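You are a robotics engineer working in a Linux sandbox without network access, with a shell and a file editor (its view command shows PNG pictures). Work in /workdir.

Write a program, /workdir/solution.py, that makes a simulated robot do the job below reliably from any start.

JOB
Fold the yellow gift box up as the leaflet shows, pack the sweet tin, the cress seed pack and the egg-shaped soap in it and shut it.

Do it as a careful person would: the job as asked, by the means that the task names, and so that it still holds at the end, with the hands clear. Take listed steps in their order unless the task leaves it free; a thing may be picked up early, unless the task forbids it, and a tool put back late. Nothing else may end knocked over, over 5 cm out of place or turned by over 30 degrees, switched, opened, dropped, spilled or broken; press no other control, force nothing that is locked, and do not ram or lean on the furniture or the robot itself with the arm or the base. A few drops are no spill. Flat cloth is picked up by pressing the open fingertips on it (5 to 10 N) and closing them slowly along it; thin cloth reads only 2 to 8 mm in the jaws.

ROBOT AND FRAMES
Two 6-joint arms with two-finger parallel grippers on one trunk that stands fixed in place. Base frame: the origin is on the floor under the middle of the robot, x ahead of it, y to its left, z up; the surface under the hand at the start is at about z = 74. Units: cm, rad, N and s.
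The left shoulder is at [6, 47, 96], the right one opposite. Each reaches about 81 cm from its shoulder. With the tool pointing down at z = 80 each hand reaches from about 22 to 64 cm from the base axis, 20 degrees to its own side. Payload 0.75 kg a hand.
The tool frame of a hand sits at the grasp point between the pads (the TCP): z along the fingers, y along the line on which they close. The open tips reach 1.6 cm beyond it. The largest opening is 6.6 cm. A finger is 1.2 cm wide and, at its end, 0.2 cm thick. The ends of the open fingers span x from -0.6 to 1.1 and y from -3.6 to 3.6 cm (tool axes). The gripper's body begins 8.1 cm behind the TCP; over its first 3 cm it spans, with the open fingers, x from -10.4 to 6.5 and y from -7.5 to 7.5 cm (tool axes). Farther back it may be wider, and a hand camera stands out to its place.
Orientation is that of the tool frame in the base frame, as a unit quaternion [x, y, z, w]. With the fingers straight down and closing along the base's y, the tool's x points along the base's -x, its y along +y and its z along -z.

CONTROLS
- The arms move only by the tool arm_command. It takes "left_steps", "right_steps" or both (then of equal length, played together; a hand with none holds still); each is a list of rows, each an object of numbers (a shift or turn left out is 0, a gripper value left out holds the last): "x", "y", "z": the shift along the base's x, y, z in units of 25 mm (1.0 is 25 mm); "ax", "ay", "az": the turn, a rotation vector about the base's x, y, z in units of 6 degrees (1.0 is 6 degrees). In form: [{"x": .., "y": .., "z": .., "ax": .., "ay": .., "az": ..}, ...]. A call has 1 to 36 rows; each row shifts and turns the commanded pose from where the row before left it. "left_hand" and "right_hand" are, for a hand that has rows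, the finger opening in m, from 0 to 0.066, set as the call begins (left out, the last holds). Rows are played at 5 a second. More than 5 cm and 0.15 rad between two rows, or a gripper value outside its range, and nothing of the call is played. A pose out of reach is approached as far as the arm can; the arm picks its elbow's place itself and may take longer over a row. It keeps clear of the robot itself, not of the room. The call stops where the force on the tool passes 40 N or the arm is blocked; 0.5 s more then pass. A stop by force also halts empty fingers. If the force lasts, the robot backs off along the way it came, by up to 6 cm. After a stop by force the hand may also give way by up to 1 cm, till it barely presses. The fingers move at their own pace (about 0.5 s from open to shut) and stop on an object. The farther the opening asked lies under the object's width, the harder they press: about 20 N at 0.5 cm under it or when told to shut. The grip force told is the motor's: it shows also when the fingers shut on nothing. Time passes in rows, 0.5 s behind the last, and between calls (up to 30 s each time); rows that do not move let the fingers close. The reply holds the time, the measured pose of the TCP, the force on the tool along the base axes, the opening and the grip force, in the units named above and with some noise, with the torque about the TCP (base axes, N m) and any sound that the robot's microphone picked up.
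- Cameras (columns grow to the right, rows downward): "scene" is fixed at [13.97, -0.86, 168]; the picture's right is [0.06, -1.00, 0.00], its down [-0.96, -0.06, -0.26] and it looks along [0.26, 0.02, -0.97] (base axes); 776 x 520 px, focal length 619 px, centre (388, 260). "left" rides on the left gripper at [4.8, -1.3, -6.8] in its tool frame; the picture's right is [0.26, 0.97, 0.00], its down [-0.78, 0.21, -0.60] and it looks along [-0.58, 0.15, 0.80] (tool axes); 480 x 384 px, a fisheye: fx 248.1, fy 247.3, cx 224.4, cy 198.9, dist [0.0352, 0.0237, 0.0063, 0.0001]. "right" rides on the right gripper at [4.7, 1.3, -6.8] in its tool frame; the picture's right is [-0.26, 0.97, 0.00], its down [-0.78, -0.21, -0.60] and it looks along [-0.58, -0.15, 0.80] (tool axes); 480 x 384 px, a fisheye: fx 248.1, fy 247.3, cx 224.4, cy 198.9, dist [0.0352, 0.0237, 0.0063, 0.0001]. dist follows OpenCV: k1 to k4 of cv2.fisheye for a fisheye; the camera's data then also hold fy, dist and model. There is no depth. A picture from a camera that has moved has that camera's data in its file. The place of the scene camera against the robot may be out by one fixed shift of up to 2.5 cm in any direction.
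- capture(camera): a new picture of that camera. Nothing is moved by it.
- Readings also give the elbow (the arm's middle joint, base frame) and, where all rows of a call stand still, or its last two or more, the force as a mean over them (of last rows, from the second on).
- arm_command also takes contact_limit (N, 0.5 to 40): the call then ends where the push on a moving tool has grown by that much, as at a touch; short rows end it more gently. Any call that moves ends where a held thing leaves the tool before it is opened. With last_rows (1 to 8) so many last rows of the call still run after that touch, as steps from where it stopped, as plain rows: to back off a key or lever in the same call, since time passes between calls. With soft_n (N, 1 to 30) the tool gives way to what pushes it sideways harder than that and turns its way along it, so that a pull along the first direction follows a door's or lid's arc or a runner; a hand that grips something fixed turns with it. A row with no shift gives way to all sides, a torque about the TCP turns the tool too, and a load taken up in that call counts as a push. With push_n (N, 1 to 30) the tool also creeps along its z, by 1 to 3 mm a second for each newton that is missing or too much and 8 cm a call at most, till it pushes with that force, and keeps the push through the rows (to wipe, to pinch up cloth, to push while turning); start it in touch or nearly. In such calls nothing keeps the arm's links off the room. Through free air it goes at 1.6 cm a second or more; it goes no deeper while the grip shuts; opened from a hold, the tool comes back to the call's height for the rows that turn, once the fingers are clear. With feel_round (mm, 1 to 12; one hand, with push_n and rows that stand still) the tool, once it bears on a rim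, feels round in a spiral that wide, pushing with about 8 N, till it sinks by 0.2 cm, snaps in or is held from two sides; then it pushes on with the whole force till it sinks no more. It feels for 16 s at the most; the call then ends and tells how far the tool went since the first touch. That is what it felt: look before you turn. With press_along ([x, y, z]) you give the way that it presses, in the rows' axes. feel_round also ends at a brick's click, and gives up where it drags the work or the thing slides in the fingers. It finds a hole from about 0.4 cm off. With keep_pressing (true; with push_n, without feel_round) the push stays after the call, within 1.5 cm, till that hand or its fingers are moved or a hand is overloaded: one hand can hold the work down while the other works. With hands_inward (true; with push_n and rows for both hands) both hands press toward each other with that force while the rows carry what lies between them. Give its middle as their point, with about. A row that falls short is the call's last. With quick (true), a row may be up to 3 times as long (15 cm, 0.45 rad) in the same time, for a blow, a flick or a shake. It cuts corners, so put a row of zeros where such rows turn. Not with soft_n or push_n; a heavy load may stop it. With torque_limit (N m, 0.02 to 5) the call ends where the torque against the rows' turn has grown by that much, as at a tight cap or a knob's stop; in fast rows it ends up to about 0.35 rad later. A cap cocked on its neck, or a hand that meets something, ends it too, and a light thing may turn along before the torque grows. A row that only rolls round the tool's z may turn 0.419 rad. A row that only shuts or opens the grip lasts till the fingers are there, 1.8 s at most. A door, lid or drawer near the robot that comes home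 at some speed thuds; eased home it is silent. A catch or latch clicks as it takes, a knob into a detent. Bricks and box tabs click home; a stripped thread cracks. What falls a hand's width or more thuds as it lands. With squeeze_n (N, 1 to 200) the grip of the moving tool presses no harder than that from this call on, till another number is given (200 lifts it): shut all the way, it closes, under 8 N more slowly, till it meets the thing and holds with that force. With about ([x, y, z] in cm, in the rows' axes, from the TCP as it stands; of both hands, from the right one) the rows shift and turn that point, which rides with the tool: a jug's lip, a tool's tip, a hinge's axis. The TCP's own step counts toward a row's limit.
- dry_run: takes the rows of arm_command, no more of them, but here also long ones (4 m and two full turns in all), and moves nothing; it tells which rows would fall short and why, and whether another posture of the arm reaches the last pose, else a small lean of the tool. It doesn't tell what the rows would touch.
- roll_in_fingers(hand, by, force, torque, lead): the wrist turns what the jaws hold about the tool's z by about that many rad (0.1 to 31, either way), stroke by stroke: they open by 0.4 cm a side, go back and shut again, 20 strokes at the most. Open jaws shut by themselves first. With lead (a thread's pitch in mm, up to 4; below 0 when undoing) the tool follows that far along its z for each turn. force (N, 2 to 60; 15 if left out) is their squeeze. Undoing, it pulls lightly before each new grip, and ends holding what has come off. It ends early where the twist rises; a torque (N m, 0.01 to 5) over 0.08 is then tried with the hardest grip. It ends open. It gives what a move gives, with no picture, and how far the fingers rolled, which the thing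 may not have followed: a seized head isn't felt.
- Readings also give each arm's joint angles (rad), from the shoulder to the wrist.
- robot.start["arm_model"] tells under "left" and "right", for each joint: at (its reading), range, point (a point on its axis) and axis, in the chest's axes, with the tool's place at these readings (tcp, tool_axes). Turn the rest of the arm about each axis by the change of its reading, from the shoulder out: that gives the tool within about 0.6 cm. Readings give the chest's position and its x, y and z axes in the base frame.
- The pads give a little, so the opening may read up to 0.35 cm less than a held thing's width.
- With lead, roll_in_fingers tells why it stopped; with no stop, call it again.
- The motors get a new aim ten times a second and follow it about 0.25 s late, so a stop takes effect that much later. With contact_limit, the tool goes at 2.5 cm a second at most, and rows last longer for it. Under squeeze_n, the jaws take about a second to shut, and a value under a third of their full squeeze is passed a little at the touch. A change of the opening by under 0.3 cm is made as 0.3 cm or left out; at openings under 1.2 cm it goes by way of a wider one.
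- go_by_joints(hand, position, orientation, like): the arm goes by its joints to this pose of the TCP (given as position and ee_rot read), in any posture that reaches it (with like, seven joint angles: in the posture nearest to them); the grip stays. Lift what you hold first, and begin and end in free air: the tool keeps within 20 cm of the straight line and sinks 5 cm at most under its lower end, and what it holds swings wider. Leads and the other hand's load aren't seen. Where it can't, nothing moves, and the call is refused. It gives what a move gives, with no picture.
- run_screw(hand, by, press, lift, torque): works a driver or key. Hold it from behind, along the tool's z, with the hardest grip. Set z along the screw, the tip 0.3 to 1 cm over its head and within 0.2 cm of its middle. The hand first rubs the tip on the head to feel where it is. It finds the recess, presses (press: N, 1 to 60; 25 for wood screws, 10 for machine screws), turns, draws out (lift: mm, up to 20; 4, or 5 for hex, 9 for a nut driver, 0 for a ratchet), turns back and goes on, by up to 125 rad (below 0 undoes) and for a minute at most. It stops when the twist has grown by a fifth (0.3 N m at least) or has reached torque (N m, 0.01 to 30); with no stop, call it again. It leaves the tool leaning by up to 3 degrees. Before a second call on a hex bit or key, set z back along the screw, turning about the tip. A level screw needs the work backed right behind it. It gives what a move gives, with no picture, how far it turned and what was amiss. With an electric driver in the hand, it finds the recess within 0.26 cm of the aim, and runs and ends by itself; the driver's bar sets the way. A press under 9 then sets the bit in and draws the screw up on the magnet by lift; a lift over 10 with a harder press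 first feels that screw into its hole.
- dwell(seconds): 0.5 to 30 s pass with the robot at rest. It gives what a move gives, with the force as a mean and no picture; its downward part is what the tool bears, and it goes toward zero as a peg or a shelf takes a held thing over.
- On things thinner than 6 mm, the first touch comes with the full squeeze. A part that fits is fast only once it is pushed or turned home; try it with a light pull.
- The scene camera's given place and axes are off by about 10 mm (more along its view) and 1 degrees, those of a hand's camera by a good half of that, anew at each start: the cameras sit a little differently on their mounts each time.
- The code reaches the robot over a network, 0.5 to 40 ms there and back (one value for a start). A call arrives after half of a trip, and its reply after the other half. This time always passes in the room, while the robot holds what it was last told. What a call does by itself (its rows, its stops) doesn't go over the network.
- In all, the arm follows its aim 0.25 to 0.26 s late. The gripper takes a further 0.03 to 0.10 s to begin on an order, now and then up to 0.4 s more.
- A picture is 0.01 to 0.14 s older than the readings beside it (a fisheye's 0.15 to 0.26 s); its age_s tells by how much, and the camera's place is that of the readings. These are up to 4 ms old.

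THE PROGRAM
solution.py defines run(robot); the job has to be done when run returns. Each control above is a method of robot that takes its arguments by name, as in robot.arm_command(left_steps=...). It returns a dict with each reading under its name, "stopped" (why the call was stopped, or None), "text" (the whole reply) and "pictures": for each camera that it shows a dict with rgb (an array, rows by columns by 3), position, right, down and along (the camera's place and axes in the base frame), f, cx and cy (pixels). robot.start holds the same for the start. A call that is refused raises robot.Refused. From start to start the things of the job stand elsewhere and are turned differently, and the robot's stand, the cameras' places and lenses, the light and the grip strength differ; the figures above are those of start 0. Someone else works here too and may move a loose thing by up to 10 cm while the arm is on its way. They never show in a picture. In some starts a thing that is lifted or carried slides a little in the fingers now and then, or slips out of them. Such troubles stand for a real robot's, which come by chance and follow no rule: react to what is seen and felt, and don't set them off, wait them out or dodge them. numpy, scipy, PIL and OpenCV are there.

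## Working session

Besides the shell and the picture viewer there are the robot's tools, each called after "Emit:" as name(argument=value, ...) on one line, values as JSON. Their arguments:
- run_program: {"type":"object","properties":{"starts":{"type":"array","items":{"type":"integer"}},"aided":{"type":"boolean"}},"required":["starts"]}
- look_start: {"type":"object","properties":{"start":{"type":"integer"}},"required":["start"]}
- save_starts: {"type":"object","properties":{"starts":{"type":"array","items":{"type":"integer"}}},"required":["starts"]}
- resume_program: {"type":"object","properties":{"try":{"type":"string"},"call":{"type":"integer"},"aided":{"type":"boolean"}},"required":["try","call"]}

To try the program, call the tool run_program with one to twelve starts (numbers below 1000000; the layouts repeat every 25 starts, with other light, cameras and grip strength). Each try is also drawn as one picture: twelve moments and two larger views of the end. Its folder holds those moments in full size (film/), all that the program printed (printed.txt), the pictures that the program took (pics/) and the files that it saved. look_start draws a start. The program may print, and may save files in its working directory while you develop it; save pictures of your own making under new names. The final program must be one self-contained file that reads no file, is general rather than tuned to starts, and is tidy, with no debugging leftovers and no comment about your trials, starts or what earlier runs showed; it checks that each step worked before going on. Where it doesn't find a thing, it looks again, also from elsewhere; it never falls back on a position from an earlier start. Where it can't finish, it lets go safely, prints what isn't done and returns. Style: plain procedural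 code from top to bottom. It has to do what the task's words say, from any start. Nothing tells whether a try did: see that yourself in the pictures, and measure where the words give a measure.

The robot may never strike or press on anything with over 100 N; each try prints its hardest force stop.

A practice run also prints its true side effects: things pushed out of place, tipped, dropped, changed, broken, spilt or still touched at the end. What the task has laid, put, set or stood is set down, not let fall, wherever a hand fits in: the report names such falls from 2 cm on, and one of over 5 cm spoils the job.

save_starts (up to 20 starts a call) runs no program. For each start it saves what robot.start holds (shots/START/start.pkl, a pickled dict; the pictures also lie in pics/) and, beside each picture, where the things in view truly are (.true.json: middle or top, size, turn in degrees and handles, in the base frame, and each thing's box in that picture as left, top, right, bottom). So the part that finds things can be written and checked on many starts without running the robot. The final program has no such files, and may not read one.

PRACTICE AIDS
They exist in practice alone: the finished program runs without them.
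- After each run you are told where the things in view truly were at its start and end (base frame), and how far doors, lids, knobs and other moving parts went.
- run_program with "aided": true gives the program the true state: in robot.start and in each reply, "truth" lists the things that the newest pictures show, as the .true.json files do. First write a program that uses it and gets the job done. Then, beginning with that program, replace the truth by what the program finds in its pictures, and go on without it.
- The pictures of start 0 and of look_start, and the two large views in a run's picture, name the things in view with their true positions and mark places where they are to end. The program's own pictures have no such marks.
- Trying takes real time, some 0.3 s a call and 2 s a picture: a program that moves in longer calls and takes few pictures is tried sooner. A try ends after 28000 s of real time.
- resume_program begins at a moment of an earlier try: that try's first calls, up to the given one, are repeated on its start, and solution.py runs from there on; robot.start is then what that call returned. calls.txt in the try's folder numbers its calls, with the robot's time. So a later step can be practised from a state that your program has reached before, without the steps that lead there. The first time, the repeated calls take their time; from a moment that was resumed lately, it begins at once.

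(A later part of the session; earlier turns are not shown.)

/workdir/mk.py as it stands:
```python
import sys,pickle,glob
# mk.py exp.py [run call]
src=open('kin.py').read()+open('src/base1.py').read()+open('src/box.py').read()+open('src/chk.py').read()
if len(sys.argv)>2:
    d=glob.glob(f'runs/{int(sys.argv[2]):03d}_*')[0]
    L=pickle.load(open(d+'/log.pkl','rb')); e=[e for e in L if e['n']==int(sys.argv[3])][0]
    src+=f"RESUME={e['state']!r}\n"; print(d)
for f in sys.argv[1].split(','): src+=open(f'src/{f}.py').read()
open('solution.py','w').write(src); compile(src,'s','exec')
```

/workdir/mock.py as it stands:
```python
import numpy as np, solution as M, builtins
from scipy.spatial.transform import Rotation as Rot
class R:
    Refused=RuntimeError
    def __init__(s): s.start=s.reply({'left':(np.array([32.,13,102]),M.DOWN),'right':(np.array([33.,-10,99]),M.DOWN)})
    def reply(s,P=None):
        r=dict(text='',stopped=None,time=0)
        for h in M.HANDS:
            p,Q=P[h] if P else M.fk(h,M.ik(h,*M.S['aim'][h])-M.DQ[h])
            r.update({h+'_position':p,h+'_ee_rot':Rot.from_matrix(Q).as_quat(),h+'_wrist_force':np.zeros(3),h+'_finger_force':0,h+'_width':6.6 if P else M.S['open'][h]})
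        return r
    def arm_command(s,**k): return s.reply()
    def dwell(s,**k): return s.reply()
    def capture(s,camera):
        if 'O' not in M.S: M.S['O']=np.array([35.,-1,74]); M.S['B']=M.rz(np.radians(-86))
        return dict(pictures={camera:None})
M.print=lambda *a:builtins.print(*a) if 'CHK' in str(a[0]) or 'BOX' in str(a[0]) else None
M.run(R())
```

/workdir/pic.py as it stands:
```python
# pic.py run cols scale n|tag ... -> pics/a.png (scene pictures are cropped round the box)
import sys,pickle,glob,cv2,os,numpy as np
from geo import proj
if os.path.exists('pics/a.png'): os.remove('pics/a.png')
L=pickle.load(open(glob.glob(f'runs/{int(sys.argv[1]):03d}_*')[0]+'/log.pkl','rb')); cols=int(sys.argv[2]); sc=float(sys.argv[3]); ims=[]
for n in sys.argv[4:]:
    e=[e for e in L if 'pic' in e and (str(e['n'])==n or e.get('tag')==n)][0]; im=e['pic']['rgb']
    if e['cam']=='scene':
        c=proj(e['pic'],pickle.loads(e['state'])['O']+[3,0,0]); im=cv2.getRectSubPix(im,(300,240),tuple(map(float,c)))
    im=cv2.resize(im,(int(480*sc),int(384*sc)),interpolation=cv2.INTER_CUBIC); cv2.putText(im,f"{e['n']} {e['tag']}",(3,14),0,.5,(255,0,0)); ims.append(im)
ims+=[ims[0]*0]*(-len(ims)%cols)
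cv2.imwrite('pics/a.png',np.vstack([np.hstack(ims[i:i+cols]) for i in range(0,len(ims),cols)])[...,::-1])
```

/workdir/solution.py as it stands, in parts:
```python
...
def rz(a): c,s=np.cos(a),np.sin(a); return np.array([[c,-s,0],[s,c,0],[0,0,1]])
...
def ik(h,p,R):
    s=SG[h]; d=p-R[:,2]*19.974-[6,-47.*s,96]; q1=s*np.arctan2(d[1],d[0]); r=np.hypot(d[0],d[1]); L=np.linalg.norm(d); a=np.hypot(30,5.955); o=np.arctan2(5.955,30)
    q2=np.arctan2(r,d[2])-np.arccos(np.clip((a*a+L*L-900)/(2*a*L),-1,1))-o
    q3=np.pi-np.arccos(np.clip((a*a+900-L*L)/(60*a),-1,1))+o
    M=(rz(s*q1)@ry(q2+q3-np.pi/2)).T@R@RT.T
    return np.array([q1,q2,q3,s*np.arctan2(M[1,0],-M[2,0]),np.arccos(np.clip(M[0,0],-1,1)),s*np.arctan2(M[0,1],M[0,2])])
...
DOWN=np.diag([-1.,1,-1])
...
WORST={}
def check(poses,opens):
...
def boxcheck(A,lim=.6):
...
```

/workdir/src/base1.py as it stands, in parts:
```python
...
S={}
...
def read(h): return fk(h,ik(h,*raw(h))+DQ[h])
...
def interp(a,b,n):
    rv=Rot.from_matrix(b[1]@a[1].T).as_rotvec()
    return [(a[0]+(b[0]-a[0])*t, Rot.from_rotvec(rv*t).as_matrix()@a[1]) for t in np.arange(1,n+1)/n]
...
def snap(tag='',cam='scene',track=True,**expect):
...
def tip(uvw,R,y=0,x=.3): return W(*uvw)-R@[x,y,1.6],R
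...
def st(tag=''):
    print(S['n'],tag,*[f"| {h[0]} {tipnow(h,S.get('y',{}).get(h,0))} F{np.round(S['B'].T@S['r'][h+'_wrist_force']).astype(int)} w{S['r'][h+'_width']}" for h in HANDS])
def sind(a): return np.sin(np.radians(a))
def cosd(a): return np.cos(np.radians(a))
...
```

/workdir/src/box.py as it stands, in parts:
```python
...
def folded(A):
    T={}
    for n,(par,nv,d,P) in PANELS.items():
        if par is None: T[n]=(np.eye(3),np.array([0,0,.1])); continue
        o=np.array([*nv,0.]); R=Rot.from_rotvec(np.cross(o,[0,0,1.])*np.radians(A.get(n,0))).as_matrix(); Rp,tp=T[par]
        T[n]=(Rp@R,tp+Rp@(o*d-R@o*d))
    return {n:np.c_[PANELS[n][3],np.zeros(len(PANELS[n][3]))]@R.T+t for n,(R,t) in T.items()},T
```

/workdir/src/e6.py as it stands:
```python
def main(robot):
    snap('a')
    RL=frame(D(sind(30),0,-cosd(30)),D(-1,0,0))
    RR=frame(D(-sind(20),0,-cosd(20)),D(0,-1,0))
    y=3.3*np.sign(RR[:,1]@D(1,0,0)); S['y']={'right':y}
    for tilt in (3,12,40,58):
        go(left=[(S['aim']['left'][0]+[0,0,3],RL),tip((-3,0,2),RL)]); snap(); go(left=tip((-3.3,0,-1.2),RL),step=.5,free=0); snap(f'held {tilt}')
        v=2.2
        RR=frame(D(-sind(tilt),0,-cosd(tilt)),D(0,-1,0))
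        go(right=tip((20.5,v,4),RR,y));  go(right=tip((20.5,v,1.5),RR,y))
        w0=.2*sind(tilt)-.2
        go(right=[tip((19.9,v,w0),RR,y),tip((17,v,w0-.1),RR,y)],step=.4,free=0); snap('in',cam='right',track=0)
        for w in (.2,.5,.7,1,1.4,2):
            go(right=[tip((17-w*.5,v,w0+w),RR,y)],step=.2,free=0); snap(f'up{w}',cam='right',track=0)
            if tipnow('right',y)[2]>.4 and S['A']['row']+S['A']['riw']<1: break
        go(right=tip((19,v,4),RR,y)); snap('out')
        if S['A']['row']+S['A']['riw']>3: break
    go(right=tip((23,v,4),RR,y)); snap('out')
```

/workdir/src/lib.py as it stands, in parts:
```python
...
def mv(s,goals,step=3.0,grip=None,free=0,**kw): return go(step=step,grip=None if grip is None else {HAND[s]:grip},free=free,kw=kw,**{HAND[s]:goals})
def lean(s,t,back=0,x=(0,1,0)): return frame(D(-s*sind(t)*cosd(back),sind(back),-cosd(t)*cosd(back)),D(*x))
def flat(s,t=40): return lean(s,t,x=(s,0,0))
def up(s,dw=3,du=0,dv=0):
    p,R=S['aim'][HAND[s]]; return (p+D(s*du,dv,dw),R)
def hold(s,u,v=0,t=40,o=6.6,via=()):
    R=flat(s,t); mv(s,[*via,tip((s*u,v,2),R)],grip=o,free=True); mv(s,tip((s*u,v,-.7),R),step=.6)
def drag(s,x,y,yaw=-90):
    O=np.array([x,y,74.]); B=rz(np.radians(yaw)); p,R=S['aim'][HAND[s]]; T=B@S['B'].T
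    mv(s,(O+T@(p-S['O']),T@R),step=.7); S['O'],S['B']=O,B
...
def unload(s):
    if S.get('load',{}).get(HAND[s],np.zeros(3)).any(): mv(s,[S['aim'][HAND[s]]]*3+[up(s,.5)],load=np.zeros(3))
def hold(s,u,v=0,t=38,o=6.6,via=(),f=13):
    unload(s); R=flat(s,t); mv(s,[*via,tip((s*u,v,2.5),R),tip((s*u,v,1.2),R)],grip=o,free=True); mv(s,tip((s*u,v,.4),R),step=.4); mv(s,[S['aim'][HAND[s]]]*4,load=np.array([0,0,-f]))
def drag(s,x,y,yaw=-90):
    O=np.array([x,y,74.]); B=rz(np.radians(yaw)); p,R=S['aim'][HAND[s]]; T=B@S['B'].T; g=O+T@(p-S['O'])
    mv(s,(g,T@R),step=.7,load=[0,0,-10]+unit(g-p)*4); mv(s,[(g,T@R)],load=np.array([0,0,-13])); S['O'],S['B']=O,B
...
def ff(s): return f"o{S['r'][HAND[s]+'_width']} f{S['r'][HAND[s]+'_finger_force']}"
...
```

View /workdir/pics/a.png

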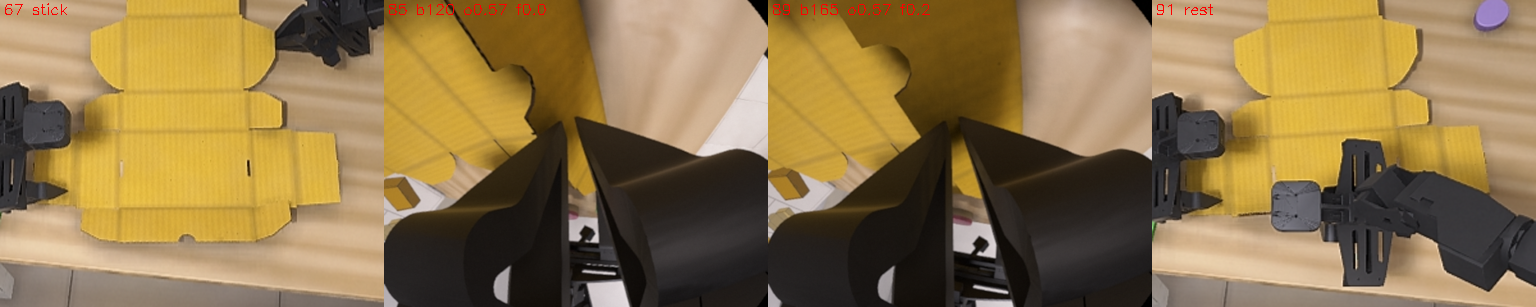

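```bash
cd /workdir && cat >> src/lib.py <<'EOF'
def on(panel,A,uv,phi,flip=1,w=0):
    R,t=folded(A)[1][panel]; z=np.array([-cosd(phi),-sind(phi),0]); y=np.array([0,0,flip*1.])
    return tip(R@[*uv,w]+t,S['B']@R@np.stack([np.cross(y,z),y,z],1))
def back(p,d): return p[0]-p[1][:,2]*d,p[1]
EOF
cat > src/f5.py <<'EOF'
def main(robot):
    def at(a,r=4.0,u=-2.5): return tip((u,-5.11-r*cosd(a),.1+r*sind(a)),lean(1,15,back=0,x=(1,0,0)))
    mv(1,[at(60,7),at(60)]+[at(b) for b in np.linspace(60,147,8)],step=1.5,grip=0); snap('b147',cam='right',track=0)
    for f in (10,20,30):
        mv(1,[at(150)]*4,load=np.array([0,0,-f])); snap(f'f{f}',cam='right',F=0,track=0); st()
    unload(1)
    mv(1,[at(b) for b in np.linspace(140,60,8)]+[at(70,9)]); snap('rest',F=86)
    def at(a,e=None): return on('rlw',dict(B=a,rlw=np.interp(a,[16,70,110,150],[35,0,0,-15])),(9.5,16.6),25)
    mv(1,[tip((16,-6,12),flat(1,15)),tip((19,12,12),at(16)[1]),back(at(16),4.5)],grip=5,free=True)
    mv(1,[at(16)],step=1); mv(1,[at(16)]*2,grip=0);  snap('pinch '+ff(1),B=16)
    for a0,a in ((16,60),(60,100),(100,135),(135,148)):
        mv(1,[at(b) for b in np.linspace(a0,a,8)],step=1.5); snap(f'b{a}',B=a,track=0)
    mv(1,[at(b) for b in np.linspace(148,80,10)]); mv(1,[at(80)]*2+[back(at(80),5)],grip=4); snap('rest',B=80)
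EOF
python3 mk.py lib,f5 20 91 && python3 mock.py 2>&1 | cut -c4- | uniq | head -20
```

```text
runs/020_start17
CHK 103 {'r reach': -4.64, 'r q2': -0.18}
CHK 104 {'r q2': -0.22, 'r reach': -4.52}
CHK 105 {'r q2': -0.22, 'r reach': -4.17}
CHK 107 {'r q2': -0.22, 'r reach': -4.17}
CHK 111 {'r q6': -0.08}
CHK 115 {'r q6': -0.11}
```

```bash
cd /workdir && cat > t11.py <<'EOF'
from solution import *
S['O']=np.array([34,-4,74]);S['B']=rz(np.radians(-92))
for fl in (1,-1):
  for phi in (0,20,40):
    print(fl,phi)
    for a in (16,45,75,105,130,148):
        p=on('rlw',dict(B=a,rlw=np.interp(a,[16,70,110,150],[35,0,0,-15])),(9.5,16.6),phi,fl)
        WORST.clear(); check({'right':p,'left':(np.array([30,35,100.]),DOWN)},{'left':0,'right':0})
        print('   ',a,ik('right',*p),WORST)
EOF
python3 t11.py
```

```text
1 0
    16 [ 0.38  0.74  1.75  1.63  0.76 -1.1 ] {}
    45 [ 0.34  0.75  1.94  2.02  1.15 -1.96] {}
    75 [ 0.32  0.78  1.96  1.9   1.44 -2.5 ] {}
    105 [0.39 0.72 2.18 1.98 1.47 3.1 ] {'r q6': -0.1}
    130 [0.43 0.72 2.25 1.91 1.43 2.61] {}
    148 [0.47 0.71 2.3  1.91 1.31 2.28] {'r rail-table': 0.85}
1 20
    16 [ 0.34  0.88  1.38  1.1   1.07 -0.61] {}
    45 [ 0.32  0.71  1.73  1.48  1.05 -1.5 ] {}
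    75 [ 0.34  0.61  1.92  1.6   1.14 -2.21] {}
    105 [ 0.46  0.46  2.29  1.99  1.04 -3.04] {'r q6': -0.04}
    130 [0.56 0.48 2.43 2.22 1.08 2.59] {}
    148 [0.65 0.54 2.5  2.41 1.11 2.12] {}
1 40
    16 [ 0.35  1.15  0.82  0.87  1.55 -0.31] {'r q2': 0.07, 'r reach': 2.83}
    45 [ 0.35  0.78  1.41  1.01  1.22 -1.06] {}
    75 [ 0.41  0.52  1.79  1.15  0.99 -1.77] {}
    105 [ 0.59  0.27  2.26  1.8   0.57 -2.68] {}
    130 [0.79 0.28 2.49 2.67 0.64 2.47] {}
    148 [0.96 0.42 2.57 3.1  0.89 1.9 ] {'r q4': -0.1, 'r rail-trunk': 0.0}
-1 0
    16 [0.38 0.74 1.77 1.66 0.76 2.02] {}
    45 [0.34 0.75 1.95 2.03 1.15 1.16] {'r d405-table': 1.49}
    75 [0.32 0.8  1.96 1.9  1.44 0.62] {'r d405-table': 0.22}
    105 [ 0.39  0.74  2.17  1.98  1.48 -0.05] {'r d405-table': 0.22}
    130 [ 0.42  0.74  2.23  1.91  1.43 -0.53] {'r d405-table': 0.19}
    148 [ 0.46  0.72  2.28  1.9   1.31 -0.86] {'r rail-table': 0.53, 'r d405-table': 1.14}
-1 20
    16 [0.34 0.86 1.42 1.11 1.06 2.51] {}
    45 [0.32 0.71 1.75 1.49 1.05 1.62] {}
    75 [0.33 0.62 1.93 1.6  1.14 0.91] {}
    105 [0.45 0.48 2.28 1.99 1.05 0.09] {}
    130 [ 0.54  0.5   2.42  2.21  1.09 -0.56] {}
    148 [ 0.63  0.55  2.49  2.39  1.11 -1.02] {}
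-1 40
    16 [0.34 1.12 0.88 0.87 1.53 2.81] {'r reach': 3.42}
    45 [0.35 0.77 1.44 1.02 1.21 2.06] {}
    75 [0.4  0.53 1.8  1.16 0.99 1.35] {}
    105 [0.58 0.28 2.27 1.81 0.58 0.43] {}
    130 [ 0.77  0.29  2.49  2.65  0.65 -0.67] {}
    148 [ 0.93  0.42  2.57  3.07  0.9  -1.24] {'r q4': -0.07, 'r rail-trunk': 0.0}
```

```bash
cd /workdir && python3 - <<'EOF'
s=open('/workdir/src/f5.py').read()
s=s.replace("(9.5,16.6),25)","(9.5,16.6),22,-1)\n    mv(1,tip((18,-6,14),flat(1,15))); drag(-1,34,-4,-92); snap('dragged'); hold(-1,15.5,via=[up(-1)]); snap('held')").replace("[tip((16,-6,12),flat(1,15)),tip((19","[tip((19")
open('/workdir/src/f5.py','w').write(s)
EOF
python3 mk.py lib,f5 20 91 && python3 mock.py 2>&1 | cut -c4- | uniq | head -20
```

```text
runs/020_start17
```

Emit:
resume_program(try="020_start17", call=91, aided=true)

```text
start 17: the program ran to its end; ended at 187 s after 36 calls; force stops 0; side effects: gift box left inner is still touched; picture: runs/021_start17/film.png
truly, at the start (base frame, cm): yellow gift box middle [36.4, -0.5, 74.1], turned -85.0 degrees; sweet tin middle [39.4, 26.7, 74.9], turned -29.0 degrees; yellow gift box inside top [36.8, -0.5, 74.2], turned -85.0 degrees; cress seed pack middle [31.3, 20.9, 74.9], turned 175.0 degrees; egg-shaped soap middle [64.7, -22.3, 74.9], turned 48.0 degrees; yellow gift box left inner wall middle [34.9, 16.2, 74.1], turned to -0.0 degrees (shut 90.0, open 0.0); yellow gift box left wall top middle [35.1, 13.5, 74.1], turned to -0.0 degrees (shut 90.0, open 0.0); yellow gift box left outer wall middle [35.4, 10.7, 74.1], turned to -0.0 degrees (shut 90.0, open 0.0); yellow gift box left front ear middle [27.9, 9.3, 74.1], turned to -0.0 degrees (shut 90.0, open 0.0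); yellow gift box left back ear middle [42.9, 10.7, 74.1], turned to 0.0 degrees (shut 90.0, open 0.0); yellow gift box right front ear middle [29.8, -11.7, 74.1], turned to -0.0 degrees (shut 90.0, open 0.0); yellow gift box front wall middle [28.7, -1.2, 74.1], turned to 0.0 degrees (shut 90.0, open 0.0); yellow gift box right outer wall middle [37.4, -11.6, 74.1], turned to -0.0 degrees (shut 90.0, open 0.0); yellow gift box right wall top middle [37.6, -14.5, 74.1], turned to -0.0 degrees (shut 90.0, open 0.0); yellow gift box right inner wall middle [37.9, -17.2, 74.1], turned to -0.0 degrees (shut 90.0, open 0.0); yellow gift box left lid wing middle [50.9, 10.5, 74.1], turned to 0.0 degrees (shut 90.0, open 0.0)
truly, at the end (base frame, cm): yellow gift box middle [35.8, -4.1, 74.1], turned -85.0 degrees; sweet tin middle [39.4, 26.7, 74.9], turned -29.0 degrees; yellow gift box inside top [36.2, -4.0, 74.2], turned -85.0 degrees; cress seed pack middle [31.3, 20.9, 74.9], turned 175.0 degrees; egg-shaped soap middle [64.7, -22.3, 74.9], turned 48.0 degrees; yellow gift box left inner wall middle [34.4, 12.7, 74.1], turned to 0.8 degrees (shut 90.0, open 0.0); yellow gift box left wall top middle [34.6, 9.9, 74.1], turned to -0.6 degrees (shut 90.0, open 0.0); yellow gift box left outer wall middle [34.8, 7.1, 74.1], turned to -0.1 degrees (shut 90.0, open 0.0); yellow gift box right lid wing middle [46.0, -12.9, 83.4], turned to -1.0 degrees (shut 90.0, open 0.0); yellow gift box left front ear middle [28.9, 5.7, 76.6], turned to -24.8 degrees (shut 90.0, open 0.0); yellow gift box left back ear middle [41.3, 7.0, 76.1], turned to 0.2 degrees (shut 90.0, open 0.0); yellow gift box right back ear middle [42.3, -13.9, 76.7], turned to 25.0 degrees (shut 90.0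, open 0.0); yellow gift box left lid wing middle [44.3, 6.3, 83.4], turned to 0.4 degrees (shut 90.0, open 0.0); yellow gift box right inner wall middle [37.2, -20.8, 74.2], turned to 1.0 degrees (shut 90.0, open 0.0); yellow gift box right wall top middle [37.0, -18.1, 74.1], turned to 1.3 degrees (shut 90.0, open 0.0); yellow gift box right outer wall middle [36.7, -15.2, 74.1], turned to 0.0 degrees (shut 90.0, open 0.0)
truly, parts that move: yellow gift box left inner wall turns from 90 (shut) to 0 (open) degrees: -0 at the start, -0 to 1.7 on the way, 0.8 at the end; yellow gift box left wall top turns from 90 (shut) to 0 (open) degrees: -0 at the start, -1.2 to 1 on the way, -0.6 at the end; yellow gift box left outer wall turns from 90 (shut) to 0 (open) degrees: -0 at the start, -1.9 to 3.2 on the way, -0.1 at the end; yellow gift box left front ear turns from 90 (shut) to 0 (open) degrees: -0 at the start, -54.3 to 1.7 on the way, -24.8 at the end; yellow gift box left back ear turns from 90 (shut) to 0 (open) degrees: 0 at the start, 0 to 1.9 on the way, 0.2 at the end; yellow gift box right front ear turns from 90 (shut) to 0 (open) degrees: -0 at the start, -54.5 to 48.3 on the way, -24.9 at the end; yellow gift box front wall turns from 90 (shut) to 0 (open) degrees: 0 at the start, 0 to 158.8 on the way, 91.2 at the end; yellow gift box right outer wall turns from 90 (shut) to 0 (open) degrees: -0 at the start, -10.9 to 0.4 on the way, 0 at the end
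93 b147 (40.3, -2.8, 74.1, -80.0, 0) F=144 lfe=-4 rfe=-4
95 f10 (40.3, -2.8, 74.1, -80.0, 0) F=150 lfe=-15 rfe=-16
95  | l [-15.02   0.19   0.46] F[-2 -1 18] w6.57 | r [-3.18 -0.09  2.37] F[ 6 -8 11] w0.0
97 f20 (40.3, -2.8, 74.1, -80.0, 0) F=154 lfe=-26 rfe=-27
97  | l [-15.02   0.19   0.46] F[-2 -1 18] w6.57 | r [-3.16  0.09  2.07] F[-3  3 15] w0.0
99 f30 (40.3, -2.8, 74.1, -80.0, 0) F=159 lfe=-40 rfe=-41
99  | l [-15.01   0.19   0.47] F[-2 -1 19] w6.57 | r [-3.08  0.1   1.7 ] F[ 0 -3 19] w0.0
102 rest (40.3, -2.8, 74.1, -80.0, 0) F=92 lfe=-25 rfe=-25 rwt=1
106 dragged (35.9, -3.6, 74.1, -84.0, 0) liw=0 lwt=-0 riw=1
111 held (36.0, -3.8, 74.1, -84.0, 0) 
116 pinch o0.11 f33.4 (36.1, -3.9, 74.1, -84.0, 0) B=10 lid=2 rlw=35
118 b60 (36.0, -3.9, 74.1, -84.0, 0) B=49 lid=9 rlw=7
120 b100 (35.8, -4.0, 74.1, -85.0, 0) lid=8 rlw=-2
122 b135 (35.8, -4.0, 74.4, -85.0, 1) low=-2 lwt=1 rlw=-8 row=-5 rwt=5
124 b148 (35.8, -4.1, 74.5, -85.0, 2) low=1 rbe=29 rlw=-15 row=-11 rwt=9
127 rest (35.8, -4.1, 74.1, -85.0, 0) low=-0 lwt=-1 rbe=25 rlw=-1 row=0 rwt=1
..
```

```bash
cd /workdir && python3 pic.py 21 4 .8 116 120 124 127
```

```text
(no output)
```

View /workdir/pics/a.png

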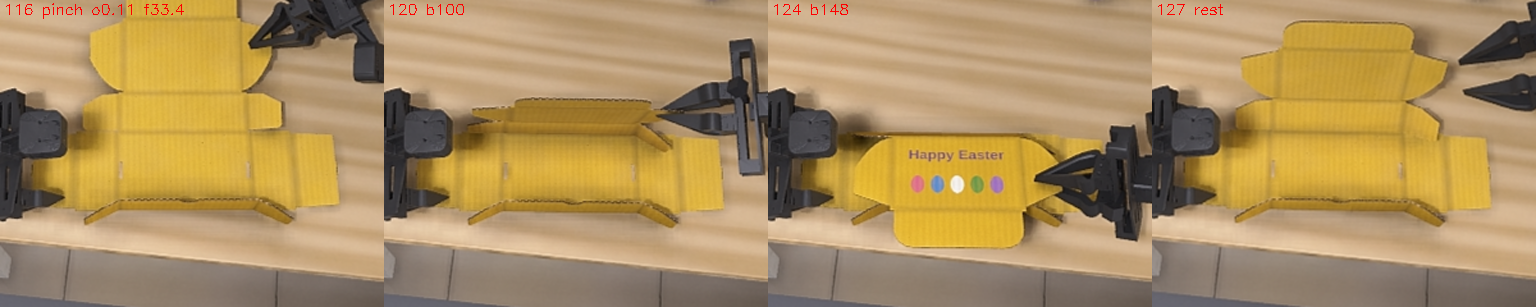

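```bash
cd /workdir
cat > t11.py <<'EOF'
from solution import *
for x in (31,38):
  S['O']=np.array([x,-2,74]);S['B']=rz(np.radians(-90))
  for phi in (20,30,40):
    print(x,phi)
    for a in (0,30,60,90,110,130):
        A=dict(B=a,rbe=np.interp(a,[0,40,95,130],[52,45,0,-12]));p=on('rbe',A,(10.2,7.2),phi,1)
        WORST.clear(); P={'right':p,'left':(np.array([30,35,100.]),DOWN)};S['aim']=P;S['open']={'left':0,'right':0};check(P,S['open'])
        print('   ',a,ik('right',*p)[3:],WORST,boxcheck(A))
EOF
python3 t11.py
```

```text
31 20
    0 [ 0.92  1.01 -0.2 ] {} []
    30 [ 1.43  0.53 -1.  ] {} []
    60 [ 2.26  0.82 -2.34] {} []
    90 [ 2.03  1.11 -2.93] {'r q6': 0.07, 'r cube-table': -0.83} ['rcube-riw:0.2']
    110 [2.   1.11 2.99] {'r q6': 0.01, 'r rail-table': 0.4, 'r cube-table': -1.47} ['rcube-riw:0.3']
    130 [2.06 1.06 2.6 ] {'r rail-table': -1.06, 'r cube-table': -1.0} ['rcube-riw:0.5']
31 30
    0 [ 0.85  1.24 -0.13] {} []
    30 [ 1.06  0.7  -0.65] {} []
    60 [ 1.91  0.65 -2.  ] {} []
    90 [ 1.96  0.89 -2.79] {'r cube-table': 0.92} []
    110 [2.06 0.89 3.03] {'r q6': -0.03, 'r cube-table': 0.18} []
    130 [2.26 0.89 2.54] {'r rail-table': 0.16, 'r cube-table': 0.39} []
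31 40
    0 [ 0.81  1.48 -0.06] {'r rail-table': 0.77, 'r d405-table': 1.31} []
    30 [ 0.85  0.91 -0.46] {} []
    60 [ 1.44  0.6  -1.54] {} []
    90 [ 1.81  0.68 -2.58] {} []
    110 [2.1  0.66 3.1 ] {'r q6': -0.1} []
    130 [2.5  0.71 2.44] {'r rail-table': 1.29} []
38 20
    0 [ 0.81  1.17 -0.08] {} []
    30 [ 1.17  0.62 -0.77] {} []
    60 [ 2.01  0.77 -2.12] {} []
    90 [ 1.86  1.07 -2.72] {'r cube-table': -0.83} ['rcube-riw:0.2']
    110 [ 1.82  1.07 -3.08] {'r q6': -0.08, 'r rail-table': 0.4, 'r cube-table': -1.47} ['rcube-riw:0.3']
    130 [1.87 1.02 2.8 ] {'r rail-table': -1.06, 'r cube-table': -1.0} ['rcube-riw:0.5']
38 30
    0 [0.78 1.44 0.01] {} []
    30 [ 0.9   0.83 -0.51] {} []
    60 [ 1.62  0.67 -1.75] {} []
    90 [ 1.74  0.88 -2.57] {'r cube-table': 0.92} []
    110 [ 1.83  0.87 -3.03] {'r q6': -0.03, 'r cube-table': 0.18} []
    130 [2.02 0.83 2.75] {'r rail-table': 0.16, 'r cube-table': 0.39} []
38 40
    0 [0.79 1.74 0.13] {'r q2': -0.1, 'r reach': 0.95, 'r rail-table': 0.77, 'r d405-table': 1.31} []
    30 [ 0.74  1.07 -0.36] {} []
    60 [ 1.2   0.69 -1.33] {} []
    90 [ 1.54  0.71 -2.34] {} []
    110 [ 1.79  0.65 -2.93] {'r q6': 0.07} []
    130 [2.2  0.63 2.67] {'r rail-table': 1.29} []
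```

```bash
cd /workdir && ls
```

```text
fit.pkl
geo.py
kin.py
log.pkl
mk.py
mock.py
mos.py
pic.py
pics
runs
shots
solution.py
src
start0
t1.py
t10.py
t11.py
t2.py
t3.py
t4.py
t5.py
t6.py
t7.py
t8.py
t9.py
tips.py
view.py
```

```bash
cd /workdir && cat kin.py src/base1.py src/box.py
```

```text
import numpy as np
from scipy.spatial.transform import Rotation as Rot
SG={'left':-1,'right':1}
def rx(a): c,s=np.cos(a),np.sin(a); return np.array([[1,0,0],[0,c,-s],[0,s,c]])
def ry(a): c,s=np.cos(a),np.sin(a); return np.array([[c,0,s],[0,1,0],[-s,0,c]])
def rz(a): c,s=np.cos(a),np.sin(a); return np.array([[c,-s,0],[s,c,0],[0,0,1]])
RT=np.array([[0,0,1.],[0,1,0],[-1,0,0]])
def chain(h,q):
    s=SG[h]; S=np.array([6,-47.*s,96]); R1=rz(s*q[0]); R2=R1@ry(q[1]); E=S+R2@[5.955,0,30]; R3=R2@ry(q[2]-np.pi/2); Wp=E+R3[:,0]*30
    R4=R3@rx(s*q[3]); R5=R4@ry(q[4]); R=R5@rx(s*q[5])@RT
    return Wp+R[:,2]*19.974,R,np.array([S,S,E,Wp,Wp,Wp]),np.array([s*R1[:,2],R1[:,1],R1[:,1],s*R3[:,0],R4[:,1],s*R5[:,0]])
def fk(h,q): return chain(h,q)[:2]
def ik(h,p,R):
    s=SG[h]; d=p-R[:,2]*19.974-[6,-47.*s,96]; q1=s*np.arctan2(d[1],d[0]); r=np.hypot(d[0],d[1]); L=np.linalg.norm(d); a=np.hypot(30,5.955); o=np.arctan2(5.955,30)
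    q2=np.arctan2(r,d[2])-np.arccos(np.clip((a*a+L*L-900)/(2*a*L),-1,1))-o
    q3=np.pi-np.arccos(np.clip((a*a+900-L*L)/(60*a),-1,1))+o
    M=(rz(s*q1)@ry(q2+q3-np.pi/2)).T@R@RT.T
    return np.array([q1,q2,q3,s*np.arctan2(M[1,0],-M[2,0]),np.arccos(np.clip(M[0,0],-1,1)),s*np.arctan2(M[0,1],M[0,2])])
def grav(h,q):
    p,R,P,A=chain(h,q); S,E,Wp=P[0],P[2],P[3]
    ms=[(0.79,S+(E-S)*.69,2),(0.32,E+(Wp-E)*.35,3),(0.41,E+(Wp-E)*.84,4),(0.115,Wp+R[:,2]*4.7,5),(0.42,Wp+R[:,2]*9.4-R[:,0]*3.4,6),(0.17,Wp+R[:,2]*15.4,6)]
    t=np.zeros(6)
    for m,c,n in ms:
        for j in range(n): t[j]+=A[j]@np.cross((c-P[j])/100,[0,0,-9.81*m])
    return t
import cv2, pickle, time
np.set_printoptions(precision=2,suppress=True,linewidth=200)
HANDS=('left','right')
S={}
LOG=[]
SAG=np.array([0,3,3,15,15,0])/1000
STICK=np.array([4,11,7.5,2.5,2,5])/1000
DQ={'left':np.radians([2.48,0.8,-0.82,-6.04,-0.69,1.47]),'right':np.radians([-0.84,-0.01,-0.13,1.02,1.12,-2.66])}
DOWN=np.diag([-1.,1,-1])
RESUME=None
def unit(v):
    v=np.asarray(v,float); return v/np.linalg.norm(v)
def raw(h):
    r=S['r']; return np.array(r[h+'_position'],float), Rot.from_quat(r[h+'_ee_rot']).as_matrix()
def read(h): return fk(h,ik(h,*raw(h))+DQ[h])
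def init(robot):
    S['robot']=robot; S['r']=robot.start; S['n']=0
    if RESUME: S.update(pickle.loads(RESUME)); return
    S['cmd']={h:(raw(h)[0]+[0,0,.9],DOWN) for h in HANDS}
    S['aim']={h:read(h) for h in HANDS}
    S['fr']={h:np.zeros(6) for h in HANDS}
    S['open']={h:6.6 for h in HANDS}
def slim(r): return {k:v for k,v in r.items() if k not in('pictures','text','truth')}
def state(): return pickle.dumps({k:(slim(v) if k=='r' else v) for k,v in S.items() if k not in('robot','T')})
def frame(z,x):
    z=unit(z); x=np.asarray(x,float); x=unit(x-z*(x@z)); return np.stack([x,np.cross(z,x),z],1)
def interp(a,b,n):
    rv=Rot.from_matrix(b[1]@a[1].T).as_rotvec()
    return [(a[0]+(b[0]-a[0])*t, Rot.from_rotvec(rv*t).as_matrix()@a[1]) for t in np.arange(1,n+1)/n]
def nrows(a,b,step,turn=0.115):
    return max(1,int(np.ceil(max(np.linalg.norm(b[0]-a[0])/step, Rot.from_matrix(b[1]@a[1].T).magnitude()/turn))))
COMP=np.array([12,3.5,3.5,13,15,45])/1000
def motor(h,q):
    p,R,P,A=chain(h,q); F=S.setdefault('load',{}).get(h,np.zeros(3))
    return fk(h,q-SAG*grav(h,q)+STICK*S['fr'][h]+COMP*(np.cross(A,(p+1.6*R[:,2]-P)/100)@F))
def play(paths,grip=None,free=(),load=None,**kw):
    n=max(len(p) for p in paths.values())
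    paths={h:list(p)+[p[-1]]*(n-len(p)) for h,p in paths.items()}
    if type(S["robot"]).__name__=="R":
        for i in range(n): check({h:paths[h][i] if h in paths else S['aim'][h] for h in HANDS},{**S['open'],**(grip or {})})
        if WORST: print('   CHK',S['n']+1,WORST); WORST.clear()
    for i in range(0,n,36):
        a=dict(kw)
        for h,p in paths.items():
            rows=[]
            for g in p[i:i+36]:
                q=ik(h,*g); S['fr'][h]=np.clip(S['fr'][h]+(q-ik(h,*S['aim'][h]))/.003,-1,1); S['aim'][h]=g
                if load is not None: F=S.setdefault('load',{}).get(h,np.zeros(3)); S['load'][h]=F+np.clip(load-F,-4,4)
                m=motor(h,q-DQ[h]); c=S['cmd'][h]; d=(m[0]-c[0])/2.5; w=Rot.from_matrix(m[1]@c[1].T).as_rotvec()
                w*=min(1,.148/(np.linalg.norm(w)+1e-9))
                rows.append(dict(zip(('x','y','z','ax','ay','az'),map(float,(*d,*np.degrees(w)/6))))); S['cmd'][h]=(m[0],Rot.from_rotvec(w).as_matrix()@c[1])
            a[h+'_steps']=rows
            if grip and h in grip and i==0: a[h+'_hand']=grip[h]/100; S['open'][h]=grip[h]
        r=S['r']=S['robot'].arm_command(**a); S['n']+=1
        extra=[l for l in r['text'].split('\n') if l and not l.startswith(('stops so','time','left_','right_','left joints','right joints','chest'))]
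        if extra: print('  >>',S['n'],extra)
        if r['stopped'] or 'reach' in r['text']:
            for h in paths: S['fr'][h]*=0; S['load'][h]=np.zeros(3); S['cmd'][h]=motor(h,ik(h,*raw(h))); S['aim'][h]=read(h)
        elif i+36>=n:
            for h in free: S['cmd'][h]=interp(S['cmd'][h],motor(h,ik(h,*raw(h))),3)[0]
        LOG.append(dict(n=S['n'],poses={h:(*read(h),S['r'][h+'_width']) for h in HANDS},state=state()))
        if r['stopped']: break
    return r
def go(step=3.0,grip=None,free=True,kw={},**goals):
    goals={h:(g if isinstance(g,list) else [g]) for h,g in goals.items()}
    m=max(len(g) for g in goals.values()); paths={h:[] for h in goals}; at=dict(S['aim'])
    for k in range(m):
        G={h:g[min(k,len(g)-1)] for h,g in goals.items()}; G={h:(np.asarray(g[0],float),g[1]) for h,g in G.items()}
        V={}
        for h,g in G.items():
            V[h]=[at[h],g]
            if Rot.from_matrix(g[1]@at[h][1].T).magnitude()>1:
                qa,qb=ik(h,*at[h]),ik(h,*g); V[h]=[(at[h][0]+(g[0]-at[h][0])*t,fk(h,qa+(qb-qa)*t)[1]) for t in np.linspace(0,1,5)]
        n=max((len(v)-1)*max(nrows(a,b,step) for a,b in zip(v,v[1:])) for v in V.values())
        if max(map(len,V.values()))>2: n+=-n%4
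        for h,v in V.items():
            for a,b in zip(v,v[1:]): paths[h]+=interp(a,b,n//(len(v)-1))
            at[h]=G[h]
    return play(paths,grip,list(goals) if free is True else (free or ()),**kw)
SHORT={'front wall':'F','back wall':'B','lid':'lid','tuck flap':'tuck'}
def snap(tag='',cam='scene',track=True,**expect):
    r=S['robot'].capture(camera=cam); S['n']+=1
    T={t['name']:t for t in r.get('truth',[])}
    b=T.get('yellow gift box')
    if b and track:
        S['O']=np.array([*b['centre'][:2],74.0]); S['B']=rz(np.radians(b['yaw']))
    S['T']=T
    A={SHORT.get(n[16:]) or ''.join(w[0] for w in n[16:].split()):t['now'] for n,t in sorted(T.items()) if 'now' in t}
    old=dict(S.setdefault('A',{})); S['A'].update(A)
    if type(S["robot"]).__name__=="R":
        S['A'].update(expect); c=boxcheck(S['A'])
        if c: print('   BOX',tag,c)
    LOG.append(dict(n=S['n'],poses={h:(*read(h),S['r'][h+'_width']) for h in HANDS},state=state(),cam=cam,tag=tag,truth=T,pic=r['pictures'][cam],r=slim(S['r'])))
    if tag: (st if S.get("verbose") else lambda s:print(S["n"],s))(f"{tag} {(*b['centre'],b['yaw'],b['tilt']) if b else ''} "+' '.join(f"{k}={v:.0f}" for k,v in A.items() if abs(v-old.get(k,0))>.7 or k in expect))
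    return r['pictures'][cam]
def W(u,v,w): return S['O']+S['B']@np.array([u,v,w],float)
def D(u,v,w): return S['B']@np.array([u,v,w],float)
def loc(p): return S['B'].T@(p-S['O'])
def tip(uvw,R,y=0,x=.3): return W(*uvw)-R@[x,y,1.6],R
def tipnow(h,y=0,x=.3):
    p,R=read(h); return loc(p+R@[x,y,1.6])
def st(tag=''):
    print(S['n'],tag,*[f"| {h[0]} {tipnow(h,S.get('y',{}).get(h,0))} F{np.round(S['B'].T@S['r'][h+'_wrist_force']).astype(int)} w{S['r'][h+'_width']}" for h in HANDS])
def sind(a): return np.sin(np.radians(a))
def cosd(a): return np.cos(np.radians(a))
def run(robot):
    init(robot)
    try: main(robot)
    finally: pickle.dump(LOG,open('log.pkl','wb')); print('.'*2 )
def wait(t): S['r']=S['robot'].dwell(seconds=t); S['n']+=1
def mirrored(half): return list(half)+[(-u,v) for u,v in half[::-1] if u]
PANELS={'base':(None,None,0,mirrored([(8.56,-5.11),(8.56,5.11)])),
 'F':('base',(0,-1),5.11,mirrored([(0,-9.15),(.55,-9.3),(.93,-9.7),(1.06,-10.21),(8.34,-10.21),(8.34,-5.11)])),
 'B':('base',(0,1),5.11,mirrored([(8.34,5.11),(8.34,10.29)])),
 'lid':('B',(0,1),10.29,mirrored([(7.79,10.29),(7.79,20.26)])),
 'tuck':('lid',(0,1),20.26,mirrored([(7.33,20.26),(7.33,22.8),(7.1,23.75),(6.65,24.35),(6.0,24.8),(5.1,24.97)]))}
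for n,s in (('l',-1),('r',1)):
    m=lambda P,t=1:[(s*u,t*v) for u,v in P][::s*t]
    ear=[(8.34,5.3),(12.6,5.3),(12.97,5.7),(12.95,8.65),(10.7,9.97),(8.34,10.05)]
    PANELS[n+'fe']=('F',(s,0),8.34,m(ear,-1)); PANELS[n+'be']=('B',(s,0),8.34,m(ear))
    PANELS[n+'ow']=('base',(s,0),8.56,m([(8.56,-5.13),(13.77,-5.13),(13.77,5.13),(8.56,5.13)]))
    PANELS[n+'wt']=(n+'ow',(s,0),13.77,m([(13.77,-4.85),(14.25,-4.85),(14.25,4.85),(13.77,4.85)]))
    PANELS[n+'iw']=(n+'wt',(s,0),14.25,m([(14.25,-4.85),(19.27,-4.57),(19.27,4.57),(14.25,4.85)]))
    PANELS[n+'lw']=('lid',(s,0),7.79,m([(7.79,10.4),(9.2,11.05),(10.7,12.5),(12.0,14.5),(12.1,15.3),(12.1,18.35),(7.79,19.9)]))
def folded(A):
    T={}
    for n,(par,nv,d,P) in PANELS.items():
        if par is None: T[n]=(np.eye(3),np.array([0,0,.1])); continue
        o=np.array([*nv,0.]); R=Rot.from_rotvec(np.cross(o,[0,0,1.])*np.radians(A.get(n,0))).as_matrix(); Rp,tp=T[par]
        T[n]=(Rp@R,tp+Rp@(o*d-R@o*d))
    return {n:np.c_[PANELS[n][3],np.zeros(len(PANELS[n][3]))]@R.T+t for n,(R,t) in T.items()},T
```

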